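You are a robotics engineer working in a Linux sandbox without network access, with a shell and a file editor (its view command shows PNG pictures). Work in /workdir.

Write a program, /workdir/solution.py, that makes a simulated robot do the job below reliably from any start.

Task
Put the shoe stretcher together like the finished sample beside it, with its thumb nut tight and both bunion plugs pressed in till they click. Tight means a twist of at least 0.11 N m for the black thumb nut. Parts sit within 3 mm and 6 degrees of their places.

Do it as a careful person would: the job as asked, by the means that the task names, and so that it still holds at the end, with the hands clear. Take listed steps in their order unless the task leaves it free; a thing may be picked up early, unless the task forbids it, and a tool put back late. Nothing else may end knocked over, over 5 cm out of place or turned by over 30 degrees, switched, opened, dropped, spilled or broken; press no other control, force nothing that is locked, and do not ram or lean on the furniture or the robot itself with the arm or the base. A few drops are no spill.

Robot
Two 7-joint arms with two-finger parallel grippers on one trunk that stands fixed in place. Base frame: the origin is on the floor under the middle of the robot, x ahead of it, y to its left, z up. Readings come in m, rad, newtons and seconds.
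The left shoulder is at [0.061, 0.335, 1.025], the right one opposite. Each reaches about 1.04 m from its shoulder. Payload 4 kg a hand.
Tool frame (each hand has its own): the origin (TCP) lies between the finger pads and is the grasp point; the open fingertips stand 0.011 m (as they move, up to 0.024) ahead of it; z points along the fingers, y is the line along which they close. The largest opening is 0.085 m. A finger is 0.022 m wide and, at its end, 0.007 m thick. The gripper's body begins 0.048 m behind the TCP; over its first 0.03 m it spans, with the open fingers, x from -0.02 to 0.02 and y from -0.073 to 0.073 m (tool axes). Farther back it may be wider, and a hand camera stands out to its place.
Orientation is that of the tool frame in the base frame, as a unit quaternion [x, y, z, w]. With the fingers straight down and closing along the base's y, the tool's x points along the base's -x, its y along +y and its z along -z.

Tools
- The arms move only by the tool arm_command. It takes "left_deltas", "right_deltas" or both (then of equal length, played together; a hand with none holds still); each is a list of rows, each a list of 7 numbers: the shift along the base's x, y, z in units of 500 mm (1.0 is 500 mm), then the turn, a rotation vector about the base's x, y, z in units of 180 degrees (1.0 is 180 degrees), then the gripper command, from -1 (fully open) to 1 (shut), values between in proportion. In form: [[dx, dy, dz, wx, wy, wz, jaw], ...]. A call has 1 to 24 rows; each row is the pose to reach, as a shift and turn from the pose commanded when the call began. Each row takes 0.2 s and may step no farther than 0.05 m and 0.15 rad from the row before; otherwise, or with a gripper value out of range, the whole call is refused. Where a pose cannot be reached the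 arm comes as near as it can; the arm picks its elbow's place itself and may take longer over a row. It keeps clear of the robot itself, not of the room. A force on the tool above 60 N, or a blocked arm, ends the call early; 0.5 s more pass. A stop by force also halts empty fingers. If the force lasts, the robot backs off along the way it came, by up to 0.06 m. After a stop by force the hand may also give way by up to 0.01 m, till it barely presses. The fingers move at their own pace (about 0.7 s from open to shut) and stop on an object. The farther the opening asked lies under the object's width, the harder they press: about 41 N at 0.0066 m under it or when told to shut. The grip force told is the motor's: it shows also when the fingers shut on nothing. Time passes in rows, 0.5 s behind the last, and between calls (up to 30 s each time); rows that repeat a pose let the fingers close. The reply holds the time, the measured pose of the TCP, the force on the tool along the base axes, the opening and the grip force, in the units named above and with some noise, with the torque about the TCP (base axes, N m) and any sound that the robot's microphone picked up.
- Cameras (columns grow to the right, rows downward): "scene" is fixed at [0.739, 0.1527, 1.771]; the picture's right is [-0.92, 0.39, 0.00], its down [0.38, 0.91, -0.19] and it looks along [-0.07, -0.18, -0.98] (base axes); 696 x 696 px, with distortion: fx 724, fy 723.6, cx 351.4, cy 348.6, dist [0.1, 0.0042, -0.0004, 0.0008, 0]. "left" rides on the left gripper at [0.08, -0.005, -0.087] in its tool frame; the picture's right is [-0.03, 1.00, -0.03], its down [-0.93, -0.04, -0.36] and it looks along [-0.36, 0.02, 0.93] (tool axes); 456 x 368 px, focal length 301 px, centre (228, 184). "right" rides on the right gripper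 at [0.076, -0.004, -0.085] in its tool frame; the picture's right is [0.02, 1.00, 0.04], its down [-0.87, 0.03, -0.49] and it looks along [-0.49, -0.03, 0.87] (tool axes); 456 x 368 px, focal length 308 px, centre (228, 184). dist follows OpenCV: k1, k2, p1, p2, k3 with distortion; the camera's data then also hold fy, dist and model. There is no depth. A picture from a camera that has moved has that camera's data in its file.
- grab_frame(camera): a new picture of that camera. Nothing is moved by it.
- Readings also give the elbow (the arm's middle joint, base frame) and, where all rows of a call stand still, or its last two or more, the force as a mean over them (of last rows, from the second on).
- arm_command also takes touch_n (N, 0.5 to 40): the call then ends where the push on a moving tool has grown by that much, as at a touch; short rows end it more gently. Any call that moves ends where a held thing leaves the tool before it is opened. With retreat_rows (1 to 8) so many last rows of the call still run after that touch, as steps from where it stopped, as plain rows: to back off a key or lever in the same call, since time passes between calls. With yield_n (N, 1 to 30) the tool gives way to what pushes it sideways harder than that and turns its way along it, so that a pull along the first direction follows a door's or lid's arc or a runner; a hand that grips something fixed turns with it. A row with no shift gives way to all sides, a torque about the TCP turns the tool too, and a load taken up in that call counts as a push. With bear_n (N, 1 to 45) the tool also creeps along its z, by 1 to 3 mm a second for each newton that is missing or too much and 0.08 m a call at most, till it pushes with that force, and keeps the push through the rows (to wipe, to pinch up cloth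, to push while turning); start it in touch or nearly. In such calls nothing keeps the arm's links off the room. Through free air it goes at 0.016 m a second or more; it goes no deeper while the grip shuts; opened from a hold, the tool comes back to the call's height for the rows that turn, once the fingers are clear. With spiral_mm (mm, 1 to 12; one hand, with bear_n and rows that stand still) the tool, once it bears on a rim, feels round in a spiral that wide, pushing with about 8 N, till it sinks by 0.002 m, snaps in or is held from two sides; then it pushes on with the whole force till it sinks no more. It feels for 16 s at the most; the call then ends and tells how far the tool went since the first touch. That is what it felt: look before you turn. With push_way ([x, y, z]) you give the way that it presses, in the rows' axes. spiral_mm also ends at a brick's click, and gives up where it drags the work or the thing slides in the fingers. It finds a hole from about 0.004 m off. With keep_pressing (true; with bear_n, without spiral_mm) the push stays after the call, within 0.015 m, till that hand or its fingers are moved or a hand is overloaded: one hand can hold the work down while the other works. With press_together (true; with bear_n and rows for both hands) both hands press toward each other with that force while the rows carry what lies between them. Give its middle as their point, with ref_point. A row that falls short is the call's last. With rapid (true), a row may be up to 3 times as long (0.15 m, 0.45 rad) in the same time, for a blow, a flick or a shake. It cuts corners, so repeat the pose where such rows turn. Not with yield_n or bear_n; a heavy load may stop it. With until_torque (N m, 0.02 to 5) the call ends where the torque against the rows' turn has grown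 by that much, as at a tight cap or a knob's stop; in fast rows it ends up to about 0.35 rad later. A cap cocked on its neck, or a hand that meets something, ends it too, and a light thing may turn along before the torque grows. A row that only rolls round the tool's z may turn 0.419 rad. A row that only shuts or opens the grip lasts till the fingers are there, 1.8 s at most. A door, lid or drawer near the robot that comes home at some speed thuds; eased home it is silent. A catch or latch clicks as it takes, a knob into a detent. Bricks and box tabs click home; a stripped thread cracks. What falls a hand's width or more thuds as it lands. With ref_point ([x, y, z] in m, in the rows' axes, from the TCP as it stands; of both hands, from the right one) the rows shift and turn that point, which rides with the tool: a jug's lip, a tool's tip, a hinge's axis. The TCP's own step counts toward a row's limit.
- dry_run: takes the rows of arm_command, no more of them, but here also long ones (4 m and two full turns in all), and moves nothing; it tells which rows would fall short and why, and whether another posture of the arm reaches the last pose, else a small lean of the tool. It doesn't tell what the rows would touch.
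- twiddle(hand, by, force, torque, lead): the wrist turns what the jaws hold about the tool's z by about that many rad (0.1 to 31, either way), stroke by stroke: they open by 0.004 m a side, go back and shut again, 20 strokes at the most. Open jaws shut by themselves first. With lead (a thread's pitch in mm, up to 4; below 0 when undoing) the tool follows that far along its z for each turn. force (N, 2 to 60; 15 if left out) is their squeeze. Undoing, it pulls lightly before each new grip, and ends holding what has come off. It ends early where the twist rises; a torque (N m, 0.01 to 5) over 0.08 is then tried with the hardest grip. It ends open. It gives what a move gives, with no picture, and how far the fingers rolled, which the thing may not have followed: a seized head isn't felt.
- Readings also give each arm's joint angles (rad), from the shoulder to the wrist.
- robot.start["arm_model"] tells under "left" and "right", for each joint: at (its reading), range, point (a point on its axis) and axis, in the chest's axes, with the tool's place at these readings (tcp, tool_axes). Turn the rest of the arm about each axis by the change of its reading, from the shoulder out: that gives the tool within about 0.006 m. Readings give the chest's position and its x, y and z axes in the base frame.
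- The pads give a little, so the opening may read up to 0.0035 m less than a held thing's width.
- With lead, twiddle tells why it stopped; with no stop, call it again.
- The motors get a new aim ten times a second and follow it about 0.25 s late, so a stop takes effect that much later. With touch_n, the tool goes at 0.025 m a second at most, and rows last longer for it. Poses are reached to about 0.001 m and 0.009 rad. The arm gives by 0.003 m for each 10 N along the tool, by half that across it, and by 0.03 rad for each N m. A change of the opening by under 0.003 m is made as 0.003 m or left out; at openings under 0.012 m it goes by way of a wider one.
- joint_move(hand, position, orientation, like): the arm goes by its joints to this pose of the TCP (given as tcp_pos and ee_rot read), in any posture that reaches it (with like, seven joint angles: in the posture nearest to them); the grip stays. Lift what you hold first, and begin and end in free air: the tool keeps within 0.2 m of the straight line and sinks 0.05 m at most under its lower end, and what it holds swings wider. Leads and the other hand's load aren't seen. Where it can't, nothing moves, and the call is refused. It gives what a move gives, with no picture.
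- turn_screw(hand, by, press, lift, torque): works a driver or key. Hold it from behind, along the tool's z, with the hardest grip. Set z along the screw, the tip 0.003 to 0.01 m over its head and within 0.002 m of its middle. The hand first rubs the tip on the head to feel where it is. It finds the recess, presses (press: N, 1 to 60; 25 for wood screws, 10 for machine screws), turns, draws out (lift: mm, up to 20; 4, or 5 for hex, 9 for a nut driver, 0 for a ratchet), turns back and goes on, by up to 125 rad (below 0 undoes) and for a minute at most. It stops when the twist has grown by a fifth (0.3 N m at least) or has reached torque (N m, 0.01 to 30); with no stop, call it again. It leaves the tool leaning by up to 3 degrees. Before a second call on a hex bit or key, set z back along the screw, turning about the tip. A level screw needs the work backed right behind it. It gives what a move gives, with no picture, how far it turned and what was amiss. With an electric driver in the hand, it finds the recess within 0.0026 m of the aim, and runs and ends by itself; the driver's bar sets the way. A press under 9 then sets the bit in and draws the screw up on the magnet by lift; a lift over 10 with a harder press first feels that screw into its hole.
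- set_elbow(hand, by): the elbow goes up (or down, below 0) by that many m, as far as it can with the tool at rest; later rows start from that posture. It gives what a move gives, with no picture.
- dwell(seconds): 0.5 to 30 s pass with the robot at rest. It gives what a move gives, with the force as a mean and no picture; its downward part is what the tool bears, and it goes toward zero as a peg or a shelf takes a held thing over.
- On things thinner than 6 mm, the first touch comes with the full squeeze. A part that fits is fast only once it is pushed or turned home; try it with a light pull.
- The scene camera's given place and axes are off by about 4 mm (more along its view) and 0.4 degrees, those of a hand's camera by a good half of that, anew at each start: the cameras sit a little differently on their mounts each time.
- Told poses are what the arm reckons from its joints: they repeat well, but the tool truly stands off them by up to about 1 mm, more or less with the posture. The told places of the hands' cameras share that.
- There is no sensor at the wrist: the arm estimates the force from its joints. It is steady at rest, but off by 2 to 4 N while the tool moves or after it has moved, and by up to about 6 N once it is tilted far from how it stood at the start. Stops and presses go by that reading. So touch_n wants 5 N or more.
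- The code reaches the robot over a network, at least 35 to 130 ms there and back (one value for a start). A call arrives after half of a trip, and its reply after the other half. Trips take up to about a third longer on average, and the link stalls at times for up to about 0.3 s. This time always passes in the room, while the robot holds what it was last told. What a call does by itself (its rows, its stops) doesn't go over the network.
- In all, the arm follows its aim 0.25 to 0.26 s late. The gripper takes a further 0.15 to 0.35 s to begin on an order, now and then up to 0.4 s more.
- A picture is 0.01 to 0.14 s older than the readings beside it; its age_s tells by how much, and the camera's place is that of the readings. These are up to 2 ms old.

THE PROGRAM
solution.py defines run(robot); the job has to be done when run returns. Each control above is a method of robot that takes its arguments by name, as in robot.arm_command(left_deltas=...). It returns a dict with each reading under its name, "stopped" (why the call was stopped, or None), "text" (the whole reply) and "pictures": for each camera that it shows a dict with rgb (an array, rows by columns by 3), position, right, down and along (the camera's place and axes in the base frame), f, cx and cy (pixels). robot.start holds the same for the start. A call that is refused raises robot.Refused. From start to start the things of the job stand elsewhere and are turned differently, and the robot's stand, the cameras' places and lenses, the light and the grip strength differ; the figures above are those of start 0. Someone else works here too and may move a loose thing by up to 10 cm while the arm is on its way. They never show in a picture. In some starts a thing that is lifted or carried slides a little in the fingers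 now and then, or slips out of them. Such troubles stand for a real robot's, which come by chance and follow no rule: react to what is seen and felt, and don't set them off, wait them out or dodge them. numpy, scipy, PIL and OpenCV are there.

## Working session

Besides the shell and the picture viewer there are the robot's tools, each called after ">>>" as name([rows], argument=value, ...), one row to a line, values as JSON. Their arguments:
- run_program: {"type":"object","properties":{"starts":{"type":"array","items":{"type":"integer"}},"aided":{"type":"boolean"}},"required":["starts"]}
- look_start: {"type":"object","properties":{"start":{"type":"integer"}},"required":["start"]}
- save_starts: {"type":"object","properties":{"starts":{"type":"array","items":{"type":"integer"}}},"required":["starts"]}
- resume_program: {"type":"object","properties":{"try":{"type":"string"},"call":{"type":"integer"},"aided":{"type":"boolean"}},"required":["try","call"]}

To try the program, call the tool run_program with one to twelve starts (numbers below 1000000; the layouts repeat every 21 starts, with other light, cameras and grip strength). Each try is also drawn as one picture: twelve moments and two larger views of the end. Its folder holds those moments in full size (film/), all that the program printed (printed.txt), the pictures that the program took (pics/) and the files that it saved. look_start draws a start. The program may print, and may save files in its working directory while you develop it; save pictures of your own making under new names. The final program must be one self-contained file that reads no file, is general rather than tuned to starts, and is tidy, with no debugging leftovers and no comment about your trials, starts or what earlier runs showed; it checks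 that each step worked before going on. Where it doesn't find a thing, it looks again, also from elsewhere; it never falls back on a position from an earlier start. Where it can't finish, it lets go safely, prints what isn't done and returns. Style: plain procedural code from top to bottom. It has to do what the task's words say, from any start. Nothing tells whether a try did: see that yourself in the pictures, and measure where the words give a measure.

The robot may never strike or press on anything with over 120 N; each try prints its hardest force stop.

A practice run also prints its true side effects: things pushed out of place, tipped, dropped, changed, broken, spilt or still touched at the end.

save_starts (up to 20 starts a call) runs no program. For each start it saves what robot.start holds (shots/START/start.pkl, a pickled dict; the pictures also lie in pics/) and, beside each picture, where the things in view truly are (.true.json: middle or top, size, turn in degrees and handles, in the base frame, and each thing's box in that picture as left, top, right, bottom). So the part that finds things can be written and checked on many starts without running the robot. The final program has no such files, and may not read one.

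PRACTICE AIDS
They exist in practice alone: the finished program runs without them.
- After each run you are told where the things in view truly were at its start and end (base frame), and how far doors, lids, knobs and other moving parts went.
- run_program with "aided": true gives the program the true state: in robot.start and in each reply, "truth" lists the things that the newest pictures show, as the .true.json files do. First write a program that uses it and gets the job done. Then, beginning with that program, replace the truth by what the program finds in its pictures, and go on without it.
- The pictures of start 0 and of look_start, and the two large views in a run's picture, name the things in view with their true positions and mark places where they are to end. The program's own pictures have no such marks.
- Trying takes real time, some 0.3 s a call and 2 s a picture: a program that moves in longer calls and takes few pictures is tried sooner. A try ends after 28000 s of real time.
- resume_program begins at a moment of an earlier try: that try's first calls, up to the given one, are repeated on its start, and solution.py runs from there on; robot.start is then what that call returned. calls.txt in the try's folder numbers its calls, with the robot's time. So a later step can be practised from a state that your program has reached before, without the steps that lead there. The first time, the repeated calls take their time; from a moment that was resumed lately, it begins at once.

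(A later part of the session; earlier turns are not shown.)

```bash
cd /workdir && cat src/10_base.py src/20_shapes.py
```

```text
"""Puts a shoe stretcher together: toe blocks, heel, bridge plate, thumb nut and two bunion plugs."""
import functools
import itertools

import cv2
import numpy as np
from numpy.linalg import inv, norm
from scipy.interpolate import PchipInterpolator
from scipy.ndimage import maximum_filter1d
from scipy.spatial import ConvexHull
from scipy.spatial.transform import Rotation

MM = 0.001
PI = np.pi
UP = np.array([0.0, 0.0, 1.0])
DOWN = np.diag([-1.0, 1.0, -1.0, 1.0])      # fingers straight down, camera toward the robot
SIDE = {'left': 1, 'right': -1}
UPPER_ARM, FOREARM, WRIST_TO_TCP = 0.4208, 0.3143, 0.3095
FULL_OPENING = 0.085
TIGHT = 0.11    # N m

STATE = {}      # the robot, its last readings, the cameras' mounts, the parts' size and what is built
SHAPE = {}      # name -> the convex pieces and hole rims of that thing, in its own frame
PLACE = {}      # name -> the pose of that thing in the base frame, as last seen
HELD = {}       # hand -> the name of the part in it and that part's pose in the tool frame


class Trouble(Exception):
    """A step did not work."""


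# ---------------------------------------------------------------- poses (4 x 4 matrices)

def unit(v):
    return np.asarray(v, float) / (norm(v, axis=-1, keepdims=True) + 1e-12)


def wrap(angle):
    return (angle + PI) % (2 * PI) - PI


def shift(x=0.0, y=0.0, z=0.0):
    T = np.eye(4)
    T[:3, 3] = x, y, z
    return T


def turn(x=0.0, y=0.0, z=0.0):
    T = np.eye(4)
    T[:3, :3] = cv2.Rodrigues(np.array([x, y, z], float))[0]
    return T


def at(T, point):
    """The pose T, moved to that point."""
    return shift(*(point - T[:3, 3])) @ T


def put(T, points):
    return np.asarray(points) @ T[:3, :3].T + T[:3, 3]


def rotvec(T):
    return Rotation.from_matrix(T[:3, :3]).as_rotvec()


def between(a, b):
    """The shortest turn from direction a to direction b, as a rotation vector."""
    c = np.array([a[1] * b[2] - a[2] * b[1], a[2] * b[0] - a[0] * b[2], a[0] * b[1] - a[1] * b[0]])
    return unit(c) * np.arctan2(norm(c), np.dot(a, b))


def heading(T):
    return np.arctan2(T[1, 0], T[0, 0])


def apart(A, B):
    return norm(A[:3, 3] - B[:3, 3])


def tilt(T):
    return np.arccos(np.clip(T[2, 2], -1, 1))


# ---------------------------------------------------------------- shapes (drawn in mm)
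# A part stands on z = 0 and its x points toward the stretcher's toe.
# A plug's origin lies under its head, and its z runs from the stem to the dome.

TOE_STATIONS = np.array([0, .12, .25, .36, .5, .62, .74, .84, .91, .96, .985, 1])
TOE_WIDTHS = [28.6, 32.3, 35.1, 36.5, 37.3, 36.9, 34.4, 29.8, 23.9, 16.9, 10.7, 6.1]
TOES = {'long toe block': (1, 139.2), 'short toe block': (-1, 129.8)}   # side of the spindle, length
PLUGS = ('first plug', 'second plug')
SPINDLE, HEEL, BRIDGE, NUT = 'spindle', 'heel block', 'bridge plate', 'thumb nut'
BOARD, HOLDER, SAMPLE, LABEL = 'board', 'holder', 'sample', 'label'
SEAT = {'long toe block': (55.6, 14.4, 2.8), 'short toe block': (55.6, -14.4, 2.8),
        HEEL: (-123.7, 0, 0), BRIDGE: (0, 0, 42.8), NUT: (0, 0, 51.3),
        PLUGS[0]: (57.5, 22.05, 30.2), PLUGS[1]: (57.5, -22.05, 30.2)}     # from the foot of the stud
KNOB = (-205.5, 0, 19.5)
# How high over its seat a part meets its pins, stud or hole, under what height it is on them, and where it is let go.
MEETS = {**dict.fromkeys(TOES, 18.5), HEEL: 30, BRIDGE: 21, NUT: 12.5, **dict.fromkeys(PLUGS, 8)}
ENGAGED = {**dict.fromkeys(TOES, 15.5), HEEL: 5, BRIDGE: 5, NUT: 10.5, **dict.fromkeys(PLUGS, 9.5)}
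LET_GO = {**dict.fromkeys(TOES, 14.5), HEEL: 3, BRIDGE: 3, NUT: 8, **dict.fromkeys(PLUGS, 6)}


def solid(rings, size):
    """A convex piece, lofted over rings of points; each edge knows the planes of its two faces."""
    g = np.asarray(rings, float) * size * MM
    count, n = g.shape[:2]
    v, ahead = g.reshape(-1, 3), np.roll(g, -1, 1)
    caps = np.cross(g, ahead).sum(1)
    faces = np.concatenate([np.tile(-caps[0], (1, n, 1)), np.cross(ahead[1:] - g[:-1], g[1:] - ahead[:-1]),
                            np.tile(caps[-1], (1, n, 1))])
    faces *= np.sign(caps[-1] @ (g[-1] - g[0]).mean(0)) / (norm(faces, axis=2, keepdims=True) + 1e-18)
    index = np.arange(count * n).reshape(count, n)
    a = np.r_[index.ravel(), index[:-1].ravel()]
    b = np.r_[np.roll(index, -1, 1).ravel(), index[1:].ravel()]
    normals = np.stack([np.concatenate([faces[:-1], faces[1:-1]]),
                        np.concatenate([faces[1:], np.roll(faces[1:-1], 1, 1)])]).reshape(2, -1, 3)
    return dict(v=v, a=v[a], b=v[b], normals=normals, sharp=np.sum(normals[0] * normals[1], 1) < 0.5,
                planes=np.unique(ConvexHull(v).equations.round(6), axis=0))


def circle(radius, n):
    angle = np.arange(n) * 2 * PI / n
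    return radius * np.c_[np.cos(angle), np.sin(angle)]


def rim(points, size):
    """The edge of a hole, counter-clockwise as seen from outside."""
    v = np.asarray(points, float) * size * MM
    return dict(v=v, a=v, b=np.roll(v, -1, 0), facing=unit(np.cross(v, np.roll(v, -1, 0)).sum(0)))


def hole(x, y, z, radius, slope=0.0):
    c = circle(radius, 16)
    return np.c_[c + [x, y], z + slope * c[:, 0]]


def prism(outline, low, high):
    return np.array([[(x, y, z) for x, y in outline] for z in (low, high)])


def lathe(profile, n=24):
    return np.array([np.c_[circle(radius, n), np.full(n, z)] for radius, z in profile])


def rounded(half_x, half_y, radius):
    corners = [(1, 1), (-1, 1), (-1, -1), (1, -1)]
    return [(sx * (half_x - radius) + radius * np.cos(a), sy * (half_y - radius) + radius * np.sin(a))
            for k, (sx, sy) in enumerate(corners) for a in (k + np.linspace(0, 1, 5)) * PI / 2]


def moved(shape, T):
    """The same shape, given in another frame."""
    pieces = []
    for piece in shape:
        piece = dict(piece, **{key: put(T, piece[key]) for key in 'vab'})
        if 'planes' in piece:
            piece.update(normals=piece['normals'] @ T[:3, :3].T, planes=piece['planes'] @ inv(T))
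        else:
            piece.update(facing=T[:3, :3] @ piece['facing'])
        pieces.append(piece)
    return pieces


def corners(name):
    return np.vstack([piece['v'] for piece in SHAPE[name]])


def middle(name, T):
    return put(T, (corners(name).min(0) + corners(name).max(0)) / 2)


def shapes_of(names):
    """The shapes of those things where they lie."""
    return [piece for name in names for piece in moved(SHAPE[name], PLACE[name])]


def toe_top(x):
    return min(40.0, 40.0 - 0.311 * (x + 39.8))


def toe_shape(side, length, size):
    """A toe block; its origin lies midway between its two pin holes."""
    stations = -74.4 + TOE_STATIONS * length
    stations[2] = -39.8
    xs = np.sort(np.r_[stations, (stations[1:] + stations[:-1]) / 2])
    arc = np.linspace(0, PI / 2, 9)
    rings = []
    for x, width in zip(xs, PchipInterpolator(stations, TOE_WIDTHS)(xs)):
        across = np.r_[0, 0.88, 0.965, np.abs(np.cos(arc)) ** 0.455]
        up = np.r_[0, 0, 0.048, 0.12 + 0.88 * np.sin(arc) ** 0.455]
        rings.append(np.c_[np.full(12, x), side * (width * across - 8.63), toe_top(x) * up])
    holes = [hole(x, 0, toe_top(x), 3.07, -0.311) for x in (-28.6, 28.6)] + [hole(1.9, side * 7.65, 27.35, 2.45)]
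    return [solid(rings, size)] + [rim(points, size) for points in holes]


def spindle_shape(size):
    """The spindle; its origin lies under the stud."""
    edge = [(-21, 25.5), (28.9, 33.25), (68.8, 31.3), (95.4, 18.9)]
    pieces = [prism(edge + [(x, -y) for x, y in edge[::-1]], 0, 2.7),
              prism([(-21, 4.65), (21.1, 4.65), (21.1, -4.65), (-21, -4.65)], 2.7, 31.3),
              lathe([(2.9, 31.3), (2.9, 62.5), (1.9, 63.5)], 12)]
    pieces += [lathe([(2.5, 2.7), (2.5, 18), (1.3, 21)], 12) + [x, y, 0] for x in (27, 84.2) for y in (14.4, -14.4)]
    turned = [[(3.7, -189.2), (3.7, -21)], [(10.2, -98.8), (10.2, -94.2)], [(10.2, -153.2), (10.2, -148.6)],
              [(7.3, -221.8), (17.6, -215.3), (19.1, -205.5), (17.6, -195.7), (9.6, -189.2)]]
    pieces += [lathe(profile)[..., [2, 0, 1]] + [0, 0, 19.5] for profile in turned]
    return [solid(rings, size) for rings in pieces]


def seat(name):
    """The place of a part on the spindle."""
    return shift(*np.multiply(SEAT[name], STATE['size'] * MM))


def over_seat(name):
    return (name in SEAT and {name, SPINDLE} <= set(PLACE)
            and norm((PLACE[name] - PLACE[SPINDLE] @ seat(name))[:2, 3]) < 6 * MM)


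def make_shapes(size):
    STATE['size'] = size
    for name, (side, length) in TOES.items():
        SHAPE[name] = toe_shape(side, length, size)
    SHAPE[SPINDLE] = spindle_shape(size)
    back = [(3 - 26.8 * np.cos(a), 25.75 * np.sin(a)) for a in np.linspace(-PI / 2, PI / 2, 21)]
    slot = prism([(23.8, 5.2), (23.8, -5.2), (-23.3, -5.2), (-23.3, 5.2)], 0, 23.9).reshape(-1, 3)
    SHAPE[HEEL] = [solid(prism([(23.8, -24.8)] + back + [(23.8, 24.8)], 0, 49.6), size)]
    SHAPE[HEEL] += [rim(slot[face], size) for face in ([0, 4, 5, 1], [2, 6, 7, 3], [0, 1, 2, 3])]
    SHAPE[BRIDGE] = [solid(prism(rounded(12.2, 22, 5.9), 0, 8.4), size), rim(hole(0, 0, 8.4, 3.3), size)]
    SHAPE[NUT] = [solid(lathe([(12.35, 0), (12.35, 13)]), size), rim(hole(0, 0, 13, 3.3), size)]
    for name in PLUGS:
        SHAPE[name] = [solid(lathe([(7.75, 0), (7.75, 8.45), (6.5, 11.1), (3.9, 12.9), (0.8, 13.7)]), size),
                       solid(lathe([(1.4, -7.7), (2.45, -6.5), (2.45, 0)], 12), size)]
    SHAPE[BOARD] = [solid(prism(rounded(371.5, 167, 8), -11.5, 0), size)]
    SHAPE[HOLDER] = [solid(prism(rounded(39, 12.5, 2), 0, 10), size)] + [rim(hole(x, 0, 10, 2.7), size) for x in (-26, 26)]
    SHAPE[LABEL] = [solid(prism(rounded(62.5, 16.5, 0.5), 0, 0.6), size)]
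    SHAPE[SAMPLE] = SHAPE[SPINDLE] + [piece for name in SEAT for piece in moved(SHAPE[name], seat(name))]


def set_built(names):
    """From here on these parts count as pieces of the spindle."""
    STATE['built'] = names
    SHAPE[SPINDLE] = spindle_shape(STATE['size']) + [piece for name in names for piece in moved(SHAPE[name], seat(name))]
    for name in names:
        PLACE.pop(name, None)


def tip_lead(width):
    """How far the fingertips stand ahead of the TCP at that opening."""
    return (np.sqrt(57.15 ** 2 - (width / MM / 2 - 5.2) ** 2) - 32.55) * MM


def finger_shape(width):
    """The pads and the plates behind them, in the tool frame."""
    tip, half = tip_lead(width) / MM, width / MM / 2
    outline = [(x, z + tip - 10) for x, z in rounded(10.89, 10, 4.87)[:10]] + [(-10.89, tip - 37.2), (10.89, tip - 37.2)]
    return [solid(prism(outline, side * (half + near), side * (half + far))[..., [0, 2, 1]], 1)
            for side in (1, -1) for near, far in ((-0.08, 1.36), (1.36, 6.53))]


def knuckle_shape(width):
    """Roughly the rest of the fingers, in the tool frame."""
    tip, half = tip_lead(width) / MM, width / MM / 2
    support = [(half + 6, tip - 6), (half + 13.5, tip - 6), (half + 13.5, tip - 37), (half + 6, tip - 37)]
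    links = [(half, tip - 37), (half + 14, tip - 37), (half + 31, tip - 44), (half / 3 + 61, -72), (half / 3 + 55, -90), (5, -90)]
    return [solid(prism(np.multiply(outline, [side, 1]), -thick, thick)[..., [2, 0, 1]], 1)
            for side in (1, -1) for outline, thick in ((support, 7.5), (links, 17))]
```

```bash
cd /workdir && cat src/40_arm.py src/60_look.py
```

```text
# ---------------------------------------------------------------- the arms

def call(control, **arguments):
    """Runs one of the robot's controls and keeps its readings."""
    robot = STATE['robot']
    try:
        reply = getattr(robot, control)(**arguments)
    except robot.Refused as refusal:
        raise Trouble(f'the robot refused {control}: {refusal}')
    STATE['readings'].update(reply)
    for hand in list(HELD):
        if 'left the tool' in str(reply.get('stopped')) or reading(hand, 'gripper_width') < STATE['opening'][hand] + 2 * MM:
            name, hold = HELD.pop(hand)
            STATE['last seen'][name] = tool(hand) @ hold
            PLACE[name] = STATE['last seen'][name]
            if not over_seat(name):
                del PLACE[name]
            STATE['tumbled'].add(name)
            raise Trouble(f'the {name} has slipped out of the {hand} hand')
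    return reply


def reading(hand, what):
    return np.array(STATE['readings'][f'{hand}_{what}'])


def tool(hand):
    T = shift(*reading(hand, 'tcp_pos'))
    T[:3, :3] = Rotation.from_quat(reading(hand, 'ee_rot')).as_matrix()
    return T


def shoulder(hand):
    return np.array([0.06, 0.33 * SIDE[hand], 1.025])


def posture(hand, T):
    """The arm's stretch and its wrist's bend and roll at tool poses, with the elbow up and outward."""
    x, y, z, tcp = (T[..., :3, k] for k in range(4))
    wrist = tcp - WRIST_TO_TCP * z - shoulder(hand)
    stretch, way = norm(wrist, axis=-1, keepdims=True), unit(wrist)
    along = np.minimum((UPPER_ARM ** 2 - FOREARM ** 2 + stretch ** 2) / (2 * stretch), UPPER_ARM)
    outward = 0.825 * unit(UP - way * way[..., 2:]) + 0.565 * SIDE[hand] * unit(np.cross(UP, way))
    forearm = unit(wrist - along * way - np.sqrt(UPPER_ARM ** 2 - along ** 2) * outward)
    hinge = np.cross(z, forearm)
    return (stretch[..., 0], np.arctan2(norm(hinge, axis=-1), np.sum(forearm * z, -1)),
            SIDE[hand] * np.arctan2(np.sum(hinge * x, -1), np.sum(hinge * y, -1)))


def strain(hand, T, limit=1.0):
    """How near the arm is to its limits at tool poses; endless where it cannot reach them."""
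    stretch, bend, roll = posture(hand, T)
    use = np.abs([(stretch - 0.53) / 0.184, (bend - 1.18) / 0.75, roll / 2.65])
    return np.where(use.max(0) < limit, np.sum(use ** 6, 0), np.inf)


def lean_and_yaw(T):
    lean = between(-UP, T[:3, 2])
    return lean, heading(turn(*-lean) @ T @ DOWN)


def play(hand, poses, **options):
    """One call of arm_command through these poses."""
    now = tool(hand)
    jaw = float(np.clip(1 - 2 * STATE['opening'][hand] / FULL_OPENING, -1, 1))
    rows = [np.r_[(T[:3, 3] - now[:3, 3]) / 0.5, rotvec(T @ inv(now)) / PI, jaw].tolist() for T in poses]
    return call('arm_command', **{hand + '_deltas': rows}, **options)


def line_to(hand, goal, step, split=1):
    """Poses on the straight line to the goal, turning the way round that the wrist allows."""
    now = tool(hand)
    (lean, yaw), (end_lean, end_yaw) = lean_and_yaw(now), lean_and_yaw(goal)
    spin = wrap(end_yaw - yaw)
    if abs(spin) > 0.5:
        wanted = -SIDE[hand] * (posture(hand, goal)[2] - reading(hand, 'joint angles')[6])
        spin = wanted + wrap(spin - wanted)
    count = split * (int(max(apart(goal, now) / step, (abs(spin) + norm(end_lean - lean)) / 0.13)) + 1)
    return [shift(*(now[:3, 3] + t * (goal - now)[:3, 3])) @ turn(*(lean + t * (end_lean - lean)))
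            @ turn(z=yaw + t * spin) @ DOWN for t in np.arange(1, count + 1) / count]


def follow(hand, poses):
    """Moves through free air; raises Trouble where the tool does not get there."""
    for first in range(0, len(poses), 23):
        rows = poses[first:first + 23]
        reply = play(hand, rows + rows[-1:])
        if reply['stopped']:
            raise Trouble(f'the {hand} arm was stopped: {reply["stopped"]}')
        if apart(tool(hand), rows[-1]) > 0.012 or norm(rotvec(rows[-1] @ inv(tool(hand)))) > 0.06:
            raise Trouble(f'the {hand} arm fell short')


def move(hand, goal, step=0.03):
    follow(hand, line_to(hand, goal, step))


def lower(hand, goal, force):
    """Moves slowly to the goal or to a touch; tells whether it touched."""
    rest = reading(hand, 'ft_force')[2]
    while True:
        poses = line_to(hand, goal, 4 * MM if apart(tool(hand), goal) > 0.04 else 2 * MM)
        stopped = play(hand, poses[:24], touch_n=force)['stopped']
        if stopped or len(poses) <= 24:
            return bool(stopped) or reading(hand, 'ft_force')[2] - rest > force


def settle(hand, goal):
    """Moves to a nearby pose and takes up what is left of the error."""
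    for _ in range(4):
        move(hand, goal, 0.01)
        if apart(tool(hand), goal) < 0.3 * MM and norm(rotvec(goal @ inv(tool(hand)))) < 0.005:
            break


def grip(hand, opening):
    """Drives the fingers to that opening and gives the opening that they reached."""
    STATE['opening'][hand] = opening
    play(hand, [tool(hand)] * 3)
    return float(reading(hand, 'gripper_width'))


def calibrate(hand):
    """Finds where the hand's camera really sits, by the open fingers that it sees."""
    pictures = STATE['robot'].start['pictures'][hand], call('grab_frame', camera=hand)['pictures'][hand]
    told = inv(tool(hand)) @ told_camera(pictures[1])
    views, fingers = [make_view(picture, told) for picture in pictures], finger_shape(reading(hand, 'gripper_width'))
    starts = [shift(*point) for point in itertools.product(np.arange(-6, 7, 3) * MM, repeat=3)]
    error, share, _ = best_fit(views, fingers, starts, [3 * MM] * 3 + [0.003] * 3, (6, 4, 2, 1, 1), told)
    STATE['mount'][hand] = inv(error) @ told if share > 0.5 else told
    STATE['told mount'][hand] = told


def look(hand):
    """A new view from a hand's camera."""
    picture = call('grab_frame', camera=hand)['pictures'][hand]
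    T = told_camera(picture) @ inv(STATE['told mount'][hand])
    width = reading(hand, 'gripper_width')
    fingers = moved(finger_shape(width) + knuckle_shape(width), T)
    load = moved(SHAPE[HELD[hand][0]], T @ HELD[hand][1]) if hand in HELD else []
    return dict(make_view(picture, T @ STATE['mount'][hand]), tool=T, fingers=fingers, cover=fingers + load)


# ---------------------------------------------------------------- looking at things

ROUGH_HEIGHT = 0.73     # a table's height, as a first guess for the board's
PARKED_JOINTS = [-1.1, 0.8, -1.6, 1.9, 0.7, 1.5, 2.4]
LEAST_MERIT = {SPINDLE: 0.4, **dict.fromkeys(TOES, 0.62), **dict.fromkeys(PLUGS, 0.33)}


def park(hand):
    """Takes the hand out of the work and out of the scene camera's way."""
    goal = shift(0.38, 0.45 * SIDE[hand], 0.98) @ DOWN
    if apart(tool(hand), goal) > 0.02:
        try:
            travel(hand, goal) if BOARD in PLACE else move(hand, goal)
        except Trouble:
            play(hand, line_to(hand, shift(z=np.clip(0.95 - tool(hand)[2, 3], 0, 0.2)) @ tool(hand), 0.02))
    if apart(tool(hand), goal) > 0.02 or np.abs(reading(hand, 'joint angles') - PARKED_JOINTS).max() > 1.2:
        call('joint_move', hand=hand, position=goal[:3, 3].tolist(), orientation=[0, 1, 0, 0], like=PARKED_JOINTS)


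def free_way_for(hand):
    park('left' if hand == 'right' else 'right')


def nearer_hand(point):
    """Gives the hand that is nearer to the point, open and with the other one out of its way."""
    hand = min(SIDE, key=lambda hand: norm(point - shoulder(hand)) + 0.15 * norm(point - tool(hand)[:3, 3]))
    free_way_for(hand)
    open_wide(hand)
    return hand


def open_wide(hand):
    if STATE['opening'][hand] < FULL_OPENING:
        now = tool(hand)
        rise = safe_levels(hand, [now], make_relief(), FULL_OPENING)[0] - now[2, 3]
        if rise > 0:
            move(hand, shift(z=rise) @ now, 0.015)
        grip(hand, FULL_OPENING)


def vantage(hand, point, distance, views=()):
    """A pose in which the hand's camera faces the point, from another side than in the views so far."""
    mount = STATE['mount'][hand]
    aim = put(mount, unit([0, -0.15, 1]) * distance)
    poses = np.array([shift(*point) @ turn(z=yaw) @ DOWN @ turn(y=pitch) @ shift(*-aim)
                      for yaw in np.arange(18) * PI / 9 for pitch in (-0.45, -0.1, 0.3, 0.6, 0.9)])
    eyes = (poses @ mount)[:, :3, 3]
    costs = strain(hand, poses) + [0.2 * norm(rotvec(T @ inv(tool(hand)))) for T in poses]
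    costs += 40 * np.maximum(safe_levels(hand, poses, make_relief()) - poses[:, 2, 3], 0)
    for view in views:
        costs += 2 * np.exp(-2 * np.sum((unit(eyes - point) - unit(view['T'][:3, 3] - point)) ** 2, 1))
    if not np.isfinite(costs.min()):
        raise Trouble('the place is out of sight')
    return poses[costs.argmin()]


def views_round(hand, pose, spread):
    """Views from both sides of a pose and, last, from the pose itself or from as near over it as is safe."""
    views = []
    nearer = np.sign(pose[:3, 1] @ (tool(hand) - pose)[:3, 3] + 1e-9)
    for side in (nearer, -nearer, 0):
        if side == 0 or np.isfinite(strain(hand, shift(z=0.02) @ pose @ shift(y=side * spread), 1.04)):
            travel(hand, pose @ shift(y=side * spread))
            views.append(look(hand))
    return views


def scene_view():
    picture = call('grab_frame', camera='scene')['pictures']['scene']
    return make_view(picture, STATE['scene error'] @ told_camera(picture))


def besides(*names):
    """The shapes of what else stands on the board."""
    return shapes_of(set(PLACE) - {BOARD, *names})


def lookalikes(name):
    """The shapes in whose place that thing is not sought. A plug may stand on the holder, a fallen part lie on the spindle."""
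    spared = [name] + [HOLDER] * (name in PLUGS)
    if name not in STATE['tumbled'] or SPINDLE not in PLACE:
        return besides(*spared)
    return besides(SPINDLE, *spared) + [piece for part in STATE['built'] if MATERIALS[part] == MATERIALS[name]
                                        for piece in moved(SHAPE[part], PLACE[SPINDLE] @ seat(part))]


def covered(views, shape):
    return [dict(view, cover=view['cover'] + shape) for view in views]


def in_sight(view, name, T):
    return in_picture(view, project(view, put(T, corners(name)))).mean()


def forget_moved(view):
    """Drops the places at which the view no longer shows the thing."""
    for name in set(PLACE) - {BOARD, *PLUGS}:
        T, share, *_ = fit(covered([view], besides(name)), SHAPE[name], PLACE[name], [3 * MM, 3 * MM, 0, 0, 0, 0.03], (3, 2, 1, 1))
        if in_sight(view, name, T) > 0.6 and (share < 0.45 or apart(T, PLACE[name]) > 8 * MM):
            STATE['last seen'][name] = PLACE.pop(name)


def note_missing(view, wanted):
    """Looks in the view for every thing whose place is not known."""
    for name in MATERIALS:
        if name in PLACE or name in STATE['built'] or name in PLUGS and name not in wanted and SAMPLE not in PLACE:
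            continue
        for merit, T in search(view, name, lookalikes(name)):
            fresh = all(norm(middle(name, T)[:2] - point[:2]) > 0.015 for point in STATE['not at'].get(name, []))
            anyhow = name in STATE['tumbled'] and on_board(middle(name, T)[None], -0.03)
            if merit > (0.25 if anyhow else LEAST_MERIT.get(name, 0.5)) and fresh and name not in PLACE:
                PLACE[name] = T
                STATE['measured'].discard(name)


def find(*wanted):
    """Brings the things' places up to date, and searches the table with the hands' cameras for wanted ones."""
    for hand in SIDE:
        park(hand)
    view = scene_view()
    forget_moved(view)
    note_missing(view, wanted)
    spots = list(put(PLACE[BOARD], [(x, y, 0) for y in (0.07, -0.12) for x in (-0.2, -0.33, 0, 0.17, 0.33)]))
    spots.sort(key=lambda spot: bool(in_picture(view, project(view, spot), 90)))
    spots[:0] = [middle(name, STATE['last seen'][name]) for name in wanted if name not in PLACE and name in STATE['last seen']]
    for spot in spots:
        missing = [name for name in wanted if name not in PLACE]
        if not missing:
            return
        hand = nearer_hand(spot)
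        travel(hand, vantage(hand, spot, 0.26 if set(missing) <= set(PLUGS) else 0.36))
        note_missing(look(hand), wanted)
    STATE['not at'].clear()


def measure(views, name, starts):
    """The pose of a thing by close views, the share of its edges that they bear out, and the factor on its size."""
    views, lean = covered(views, besides(name)), 0 if name == SPINDLE else 0.15
    T, share, growth = best_fit(views, SHAPE[name], starts, [5 * MM] * 3 + [lean, lean, 0.15], (8, 5, 3, 2, 1.5, 1, 1),
                                growth=STATE['size doubt'])
    if lean and tilt(T) < 0.05:
        level = pose_change(shift(*middle(name, T)), np.r_[0, 0, 0, between(T[:3, 2], UP), 0]) @ T
        T, share, *_ = fit(views, SHAPE[name], level, [3 * MM] * 3 + [0, 0, 0.05], (1.5, 1, 1))
    return T, share, growth


def turned_in_place(name, T, ways):
    return [shift(*(middle(name, T) - middle(name, way))) @ way for way in turn(z=heading(T)) @ np.array(ways)]


def other_ways(name, T):
    """Poses in which a small thing would take up the same room."""
    return [T] if name in TOES or name == SPINDLE else [T] + turned_in_place(name, T, ways_to_lie(name))


def tumbled_ways(view, name, T):
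    """The likeliest poses of a fallen thing that shows in the view about where it would at T."""
    point = on_level(view['T'][:3, 3], middle(name, T), PLACE[BOARD][2, 3] + 0.025)
    starts = turned_in_place(name, shift(*(point - middle(name, T))) @ T, ways_to_tumble(name))
    found = [fit([view], SHAPE[name], start, [0.012] * 3 + [0.3] * 3, (10, 7, 5, 3, 2, 1.5), shift(*point)) for start in starts]
    return [result[0] for result in sorted(found, key=lambda result: -result[3])[:12]]


def inspect(name):
    """Measures a thing, and what lies round it, from close by. Gives the views."""
    point = middle(name, PLACE[name])
    hand = nearer_hand(point)
    views = views_round(hand, vantage(hand, point, 0.15 + 0.3 * np.ptp(corners(name), axis=0).max()), 0.045)
    T, share, _ = measure(views, name, other_ways(name, PLACE[name]))
    if share < 0.8:
        rough = [pose for _, pose in search(views[-1], name, lookalikes(name))[:2]]
        T, share, _ = measure(views, name, [T] + [way for pose in rough for way in other_ways(name, pose)])
        if share < 0.75 and name in SEAT:
            T, share, _ = measure(views, name, [T] + [way for pose in rough for way in tumbled_ways(views[-1], name, pose)])
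    if share < (0.7 if name in TOES else 0.56):
        STATE['last seen'][name] = PLACE.pop(name)
        STATE['not at'].setdefault(name, []).append(point)
        raise Trouble(f'the {name} is not where it seemed to be')
    if name in PLUGS or name == NUT:
        T = shift(*T[:3, 3]) @ turn(z=np.arctan2(T[1, 2], T[0, 2])) @ turn(y=tilt(T))
    PLACE[name] = T
    STATE['measured'].add(name)
    for other in set(PLACE) - {name, SPINDLE, *PLUGS}:
        if other == BOARD or in_sight(views[-1], other, PLACE[other]) > 0.4:
            T, share, *_ = fit(covered(views, besides(other)), SHAPE[other], PLACE[other],
                               [3 * MM, 3 * MM, 0, 0, 0, 0.003 if other == BOARD else 0.05])
            if share > 0.6:
                PLACE[other] = T
    return views


def size_up():
    """Finds the board and all on it, the cameras' true places, the board's height and the parts' size."""
    STATE.update({'size doubt': 0.025, 'scene error': np.eye(4)})
    PLACE.clear()
    make_shapes(1.0)
    for hand in SIDE:
        park(hand)
        calibrate(hand)
    PLACE[BOARD] = find_board(scene_view(), ROUGH_HEIGHT)
    find(SPINDLE)
    need(SPINDLE)
    views = inspect(SPINDLE)
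    for _ in range(3):
        PLACE[SPINDLE], _, growth = measure(views, SPINDLE, [PLACE[SPINDLE]])
        make_shapes(STATE['size'] * growth)
    STATE['size doubt'] = 0.0
    spindle = PLACE[SPINDLE]
    for hand in SIDE:
        park(hand)
    view = scene_view()
    PLACE.clear()
    PLACE[BOARD] = find_board(view, spindle[2, 3])
    starts = [shift(x, y) @ spindle for x, y in itertools.product((-0.01, 0, 0.01), repeat=2)]
    seen, share, _ = best_fit([view], SHAPE[SPINDLE], starts, [0.01, 0.01, 0, 0, 0, 0.004])
    if share < 0.5:
        raise Trouble('the spindle has been moved')
    STATE['scene error'] = spindle @ inv(seen)
    PLACE.update({BOARD: STATE['scene error'] @ PLACE[BOARD], SPINDLE: spindle})
    find(SAMPLE, LABEL, HOLDER)


def need(*names):
    for name in names:
        if name not in PLACE:
            STATE['tumbled'].add(name)
            raise Trouble(f'the {name} is nowhere to be seen')


def fit_spindle(views, part, start, leeway):
    """The spindle's pose as it counts for that part. The toe blocks have play on their pins, so a plug goes by its own one."""
    if part not in PLUGS:
        return fit(views, SHAPE[SPINDLE], start, leeway, (8, 5, 3, 2, 1.5, 1, 1))[:2]
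    own, other = list(TOES)[::1 if part == PLUGS[0] else -1]
    T, share, *_ = fit(covered(views, moved(SHAPE[other], start @ seat(other))), SHAPE[own], start @ seat(own),
                       np.maximum(leeway, [0, 0, 0, 0, 0, 0.02]), (5, 3, 2, 1.5, 1, 1))
    return T @ inv(seat(own)), share


def sight_spindle(views, part):
    """Brings the spindle's place up to date from close views; a single view does not tell its height."""
    views, starts = covered(views, besides(SPINDLE)), [PLACE[SPINDLE]]
    leeway = [3 * MM, 3 * MM, 1.5 * MM, 0, 0, 0.03] if views[1:] else [2 * MM, 2 * MM, 0, 0, 0, 0.005]
    if views[1:]:
        starts += [PLACE[SPINDLE] @ shift(x, y) for x, y in itertools.product((-2.5 * MM, 2.5 * MM), repeat=2)]
    T, share = max((fit_spindle(views, part, start, leeway) for start in starts), key=lambda found: found[1])
    if share < (0.45 if views[1:] else 0.4):
        STATE['last seen'][SPINDLE] = PLACE.pop(SPINDLE)
        raise Trouble('the spindle has been moved')
    PLACE[SPINDLE] = T


def off_seat(name):
    """Looks from three sides at a part that was put on the spindle, and gives its pose as seen from its seat."""
    set_built([part for part in STATE['built'] if part != name])
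    PLACE.setdefault(name, PLACE[SPINDLE] @ seat(name))
    point, views = middle(name, PLACE[name]), []
    hand = nearer_hand(point)
    for _ in range(3):
        travel(hand, vantage(hand, point, 0.135 + 0.4 * np.ptp(corners(name), axis=0).max(), views))
        views.append(look(hand))
    sight_spindle(views, name)
    for view in views:
        seen = fit_spindle(covered([view], besides(SPINDLE)), name, PLACE[SPINDLE], [0.5 * MM] * 3 + [0] * 3)[0]
        view['T'] = PLACE[SPINDLE] @ inv(seen) @ view['T']
    home = PLACE[SPINDLE] @ seat(name)
    shape = SHAPE[name][:1] if name in PLUGS else SHAPE[name]
    starts = [shift(z=z * MM) @ home @ turn(z=a) for z in np.linspace(0, MEETS[name], 4) for a in (0, 0.3, -0.3)[:1 + 2 * (name == BRIDGE)]]
    PLACE[name], share, _ = best_fit(covered(views, besides(name)), shape, starts, [3 * MM] * 3 + [0.1] * 3)
    if share < 0.5:
        STATE['last seen'][name] = PLACE.pop(name)
        STATE['tumbled'].add(name)
        raise Trouble(f'the {name} is not on the spindle')
    return inv(home) @ PLACE[name]
```

>>> run_program(starts=[5,8,0,3,6,11], aided=true)

```text
start 5: the program ran to its end; ended at 519 s after 306 calls; force stops 0; side effects: none; picture: runs/022_start5/film.png
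truly, at the start (base frame, m): stretcher spindle middle [0.723, -0.017, 0.753], turned -95.0 degrees; long toe block middle [0.767, -0.287, 0.741], turned 76.0 degrees; short toe block middle [0.657, -0.277, 0.741], turned -75.0 degrees; brass bridge plate middle [0.606, 0.139, 0.726], turned -7.0 degrees; heel block middle [0.69, 0.201, 0.746], turned 144.0 degrees; black thumb nut middle [0.54, -0.023, 0.723], turned -165.0 degrees; white bunion plug middle [0.601, -0.04, 0.734], turned 51.0 degrees; white bunion plug middle [0.565, -0.179, 0.729], turned 171.0 degrees; stretcher work board middle [0.716, 0.014, 0.72], turned -91.0 degrees
truly, at the end (base frame, m): stretcher spindle middle [0.723, -0.016, 0.753], turned -95.0 degrees; long toe block middle [0.756, -0.256, 0.741], turned 59.0 degrees; short toe block middle [0.657, -0.277, 0.741], turned -75.0 degrees; brass bridge plate middle [0.606, 0.139, 0.726], turned -7.0 degrees; heel block middle [0.69, 0.201, 0.746], turned 144.0 degrees; black thumb nut middle [0.54, -0.023, 0.723], turned -166.0 degrees; white bunion plug middle [0.601, -0.04, 0.734], turned 51.0 degrees; white bunion plug middle [0.559, -0.181, 0.729], turned -163.0 degrees
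truly, parts that move: white left trainer tongue turns from 0 (shut) to 150 (open) degrees: 142.9 at the start, 142.9 to 142.9 on the way, 142.9 at the end
long toe block: the right arm fell short
long toe block: the right arm fell short
long toe block: the long toe block is not where it seemed to be
long toe block: the long toe block is nowhere to be seen
long toe block: the right arm fell short
long toe block: the right arm fell short
long toe block: the right arm fell short
long toe block: the right arm fell short
Not done: long toe block, short toe block, heel block, bridge plate, thumb nut, tightening, first plug, second
END calls 306 clock 518.5 real 591

start 8: the program ran to its end; ended at 1583 s after 829 calls; force stops 0; side effects: none; picture: runs/022_start8/film.png
truly, at the start (base frame, m): stretcher spindle middle [0.686, 0.087, 0.768], turned -69.0 degrees; long toe block middle [0.637, -0.16, 0.756], turned 33.0 degrees; short toe block middle [0.755, -0.165, 0.756], turned -166.0 degrees; brass bridge plate middle [0.551, 0.247, 0.74], turned -21.0 degrees; heel block middle [0.68, 0.433, 0.761], turned -138.0 degrees; black thumb nut middle [0.532, 0.172, 0.743], turned -61.0 degrees; white bunion plug middle [0.548, 0.029, 0.744], turned -36.0 degrees; white bunion plug middle [0.534, -0.036, 0.744], turned 12.0 degrees; stretcher work board middle [0.686, 0.127, 0.735], turned -88.0 degrees; finished sample stretcher middle [0.801, 0.326, 0.769], turned -88.0 degrees
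truly, at the end (base frame, m): stretcher spindle middle [0.632, -0.015, 0.768], turned -98.0 degrees; long toe block middle [0.642, -0.13, 0.76], turned -98.0 degrees; short toe block middle [0.593, -0.119, 0.76], turned -98.0 degrees; brass bridge plate middle [0.624, -0.077, 0.785], turned 82.0 degrees; heel block middle [0.64, 0.046, 0.761], turned -98.0 degrees; black thumb nut middle [0.624, -0.077, 0.796], turned 80.0 degrees; white bunion plug middle [0.638, -0.136, 0.771], turned -132.0 degrees; white bunion plug middle [0.594, -0.131, 0.771], turned -137.0 degrees
truly, parts that move: white left trainer tongue turns from 0 (shut) to 150 (open) degrees: 133.8 at the start, 133.8 to 133.8 on the way, 133.8 at the end
long toe block: the long toe block does not go on
thumb nut: the thumb nut is not where it seemed to be
thumb nut: the thumb nut is nowhere to be seen
thumb nut: the thumb nut is not where it seemed to be
thumb nut: the thumb nut is not where it seemed to be
thumb nut: the thumb nut is not where it seemed to be
thumb nut: the thumb nut is not where it seemed to be
thumb nut: the thumb nut is nowhere to be seen
The shoe stretcher is put together.
END calls 829 clock 1583.0 real 1745

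start 0: the program ran to its end; ended at 1442 s after 759 calls; force stops 0; side effects: none; picture: runs/022_start0/film.png
truly, at the start (base frame, m): stretcher spindle middle [0.749, 0.02, 0.766], turned -90.0 degrees; long toe block middle [0.783, -0.242, 0.754], turned 47.0 degrees; short toe block middle [0.687, -0.264, 0.754], turned -124.0 degrees; brass bridge plate middle [0.632, 0.167, 0.739], turned 93.0 degrees; heel block middle [0.643, 0.321, 0.759], turned -108.0 degrees; black thumb nut middle [0.597, 0.091, 0.741], turned -158.0 degrees; white bunion plug middle [0.61, -0.013, 0.742], turned -176.0 degrees; white bunion plug middle [0.66, -0.172, 0.742], turned -24.0 degrees
truly, at the end (base frame, m): stretcher spindle middle [0.704, 0.024, 0.766], turned -94.0 degrees; long toe block middle [0.72, -0.088, 0.758], turned -94.0 degrees; short toe block middle [0.673, -0.08, 0.758], turned -94.0 degrees; brass bridge plate middle [0.7, -0.037, 0.781], turned 86.0 degrees; heel block middle [0.707, 0.084, 0.759], turned -94.0 degrees; black thumb nut middle [0.7, -0.037, 0.792], turned -18.0 degrees; white bunion plug middle [0.674, -0.091, 0.768], turned -33.0 degrees; white bunion plug middle [0.717, -0.094, 0.768], turned 9.0 degrees
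truly, parts that move: white left trainer tongue turns from 0 (shut) to 150 (open) degrees: 105.2 at the start, 105.2 to 105.2 on the way, 105.2 at the end
first plug: the first plug does not go on
first plug: the first plug is not where it seemed to be
second plug: the fingers missed the second plug and shut to 0.0 mm
The shoe stretcher is put together.
END calls 759 clock 1441.7 real 1611

start 3: the program ran to its end; ended at 791 s after 559 calls; force stops 0; side effects: none; picture: runs/022_start3/film.png
truly, at the start (base frame, m): stretcher spindle middle [0.738, 0.176, 0.763], turned -87.0 degrees; long toe block middle [0.701, -0.09, 0.751], turned 116.0 degrees; short toe block middle [0.848, -0.096, 0.751], turned -19.0 degrees; brass bridge plate middle [0.635, 0.291, 0.734], turned -170.0 degrees; heel block middle [0.58, 0.166, 0.755], turned 82.0 degrees; black thumb nut middle [0.596, 0.321, 0.737], turned -65.0 degrees; white bunion plug middle [0.671, 0.153, 0.738], turned 115.0 degrees; white bunion plug middle [0.601, 0.093, 0.738], turned -119.0 degrees
truly, at the end (base frame, m): stretcher spindle middle [0.732, 0.197, 0.763], turned -88.0 degrees; long toe block middle [0.715, 0.068, 0.768], turned -62.0 degrees; short toe block middle [0.848, -0.095, 0.751], turned -19.0 degrees; brass bridge plate middle [0.635, 0.292, 0.734], turned -170.0 degrees; heel block middle [0.58, 0.166, 0.755], turned 82.0 degrees; black thumb nut middle [0.596, 0.321, 0.737], turned -65.0 degrees; white bunion plug middle [0.664, 0.155, 0.738], turned 161.0 degrees; white bunion plug middle [0.602, 0.087, 0.738], turned -78.0 degrees
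truly, parts that move: white left trainer tongue turns from 0 (shut) to 150 (open) degrees: 100.2 at the start, 100.2 to 100.2 on the way, 100.2 at the end
long toe block: the long toe block does not go on
long toe block: the long toe block does not go on
long toe block: the long toe block does not go on
long toe block: the long toe block has slipped out of the left hand
long toe block: the long toe block does not go on
long toe block: the long toe block does not go on
long toe block: the long toe block has slipped out of the left hand
long toe block: the long toe block is not where it seemed to be
Not done: long toe block, short toe block, heel block, bridge plate, thumb nut, tightening, first plug, second
END calls 557 clock 790.7 real 1034

start 6: the program ran to its end; ended at 359 s after 187 calls; force stops 0; side effects: none; picture: runs/022_start6/film.png
truly, at the start (base frame, m): stretcher spindle middle [0.75, -0.1, 0.754], turned -73.0 degrees; long toe block middle [0.788, -0.344, 0.742], turned 75.0 degrees; short toe block middle [0.696, -0.31, 0.742], turned -96.0 degrees; brass bridge plate middle [0.625, 0.088, 0.727], turned -170.0 degrees; heel block middle [0.548, 0.046, 0.736], turned 164.0 degrees; black thumb nut middle [0.621, 0.025, 0.729], turned -2.0 degrees; white bunion plug middle [0.588, -0.058, 0.73], turned 44.0 degrees; white bunion plug middle [0.604, -0.113, 0.73], turned 19.0 degrees; stretcher work board middle [0.74, -0.052, 0.722], turned -90.0 degrees; finished sample stretcher middle [0.858, 0.134, 0.755], turned -90.0 degrees
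truly, at the end (base frame, m): stretcher spindle middle [0.697, -0.052, 0.754], turned -90.0 degrees; long toe block middle [0.788, -0.344, 0.742], turned 75.0 degrees; short toe block middle [0.696, -0.31, 0.742], turned -96.0 degrees; brass bridge plate middle [0.625, 0.088, 0.727], turned -170.0 degrees; heel block middle [0.548, 0.046, 0.736], turned 164.0 degrees; black thumb nut middle [0.621, 0.025, 0.729], turned -2.0 degrees; white bunion plug middle [0.594, -0.061, 0.73], turned -26.0 degrees; white bunion plug middle [0.605, -0.117, 0.73], turned -66.0 degrees
truly, parts that move: white left trainer tongue turns from 0 (shut) to 150 (open) degrees: 143.5 at the start, 143.5 to 143.5 on the way, 143.5 at the end
long toe block: the spindle is not where it seemed to be
long toe block: the spindle is nowhere to be seen
long toe block: the spindle is not where it seemed to be
long toe block: the spindle is nowhere to be seen
long toe block: the spindle is not where it seemed to be
long toe block: the spindle is nowhere to be seen
long toe block: the spindle is not where it seemed to be
long toe block: the spindle is nowhere to be seen
Not done: long toe block, short toe block, heel block, bridge plate, thumb nut, tightening, first plug, second
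END calls 187 clock 359.1 real 373

start 11: the program ran to its end; ended at 231 s after 141 calls; force stops 0; side effects: none; picture: runs/022_start11/film.png
truly, at the start (base frame, m): stretcher spindle middle [0.713, -0.03, 0.769], turned -78.0 degrees; long toe block middle [0.742, -0.344, 0.757], turned -155.0 degrees; short toe block middle [0.608, -0.314, 0.757], turned 105.0 degrees; brass bridge plate middle [0.604, 0.127, 0.74], turned -161.0 degrees; heel block middle [0.719, 0.192, 0.762], turned 166.0 degrees; black thumb nut middle [0.541, -0.008, 0.743], turned 149.0 degrees; white bunion plug middle [0.617, -0.065, 0.744], turned 135.0 degrees; white bunion plug middle [0.533, -0.216, 0.744], turned -28.0 degrees
truly, at the end (base frame, m): stretcher spindle middle [0.713, -0.03, 0.769], turned -78.0 degrees; long toe block middle [0.742, -0.344, 0.757], turned -155.0 degrees; short toe block middle [0.608, -0.314, 0.757], turned 105.0 degrees; brass bridge plate middle [0.604, 0.127, 0.74], turned -161.0 degrees; heel block middle [0.719, 0.192, 0.762], turned 166.0 degrees; black thumb nut middle [0.541, -0.008, 0.743], turned 149.0 degrees; white bunion plug middle [0.617, -0.065, 0.744], turned 135.0 degrees; white bunion plug middle [0.533, -0.216, 0.744], turned -28.0 degrees
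truly, parts that move: white left trainer tongue turns from 0 (shut) to 150 (open) degrees: 132.3 at the start, 132.3 to 132.3 on the way, 132.3 at the end
long toe block: the spindle has been moved
long toe block: the spindle has been moved
long toe block: the spindle has been moved
long toe block: the spindle has been moved
long toe block: the spindle has been moved
long toe block: the spindle has been moved
long toe block: the spindle has been moved
long toe block: the spindle has been moved
long toe block: the spindle has been moved
Not done: long toe block, short toe block, heel block, bridge plate, thumb nut, tightening, first plug, second
END calls 141 clock 230.9 real 249
```

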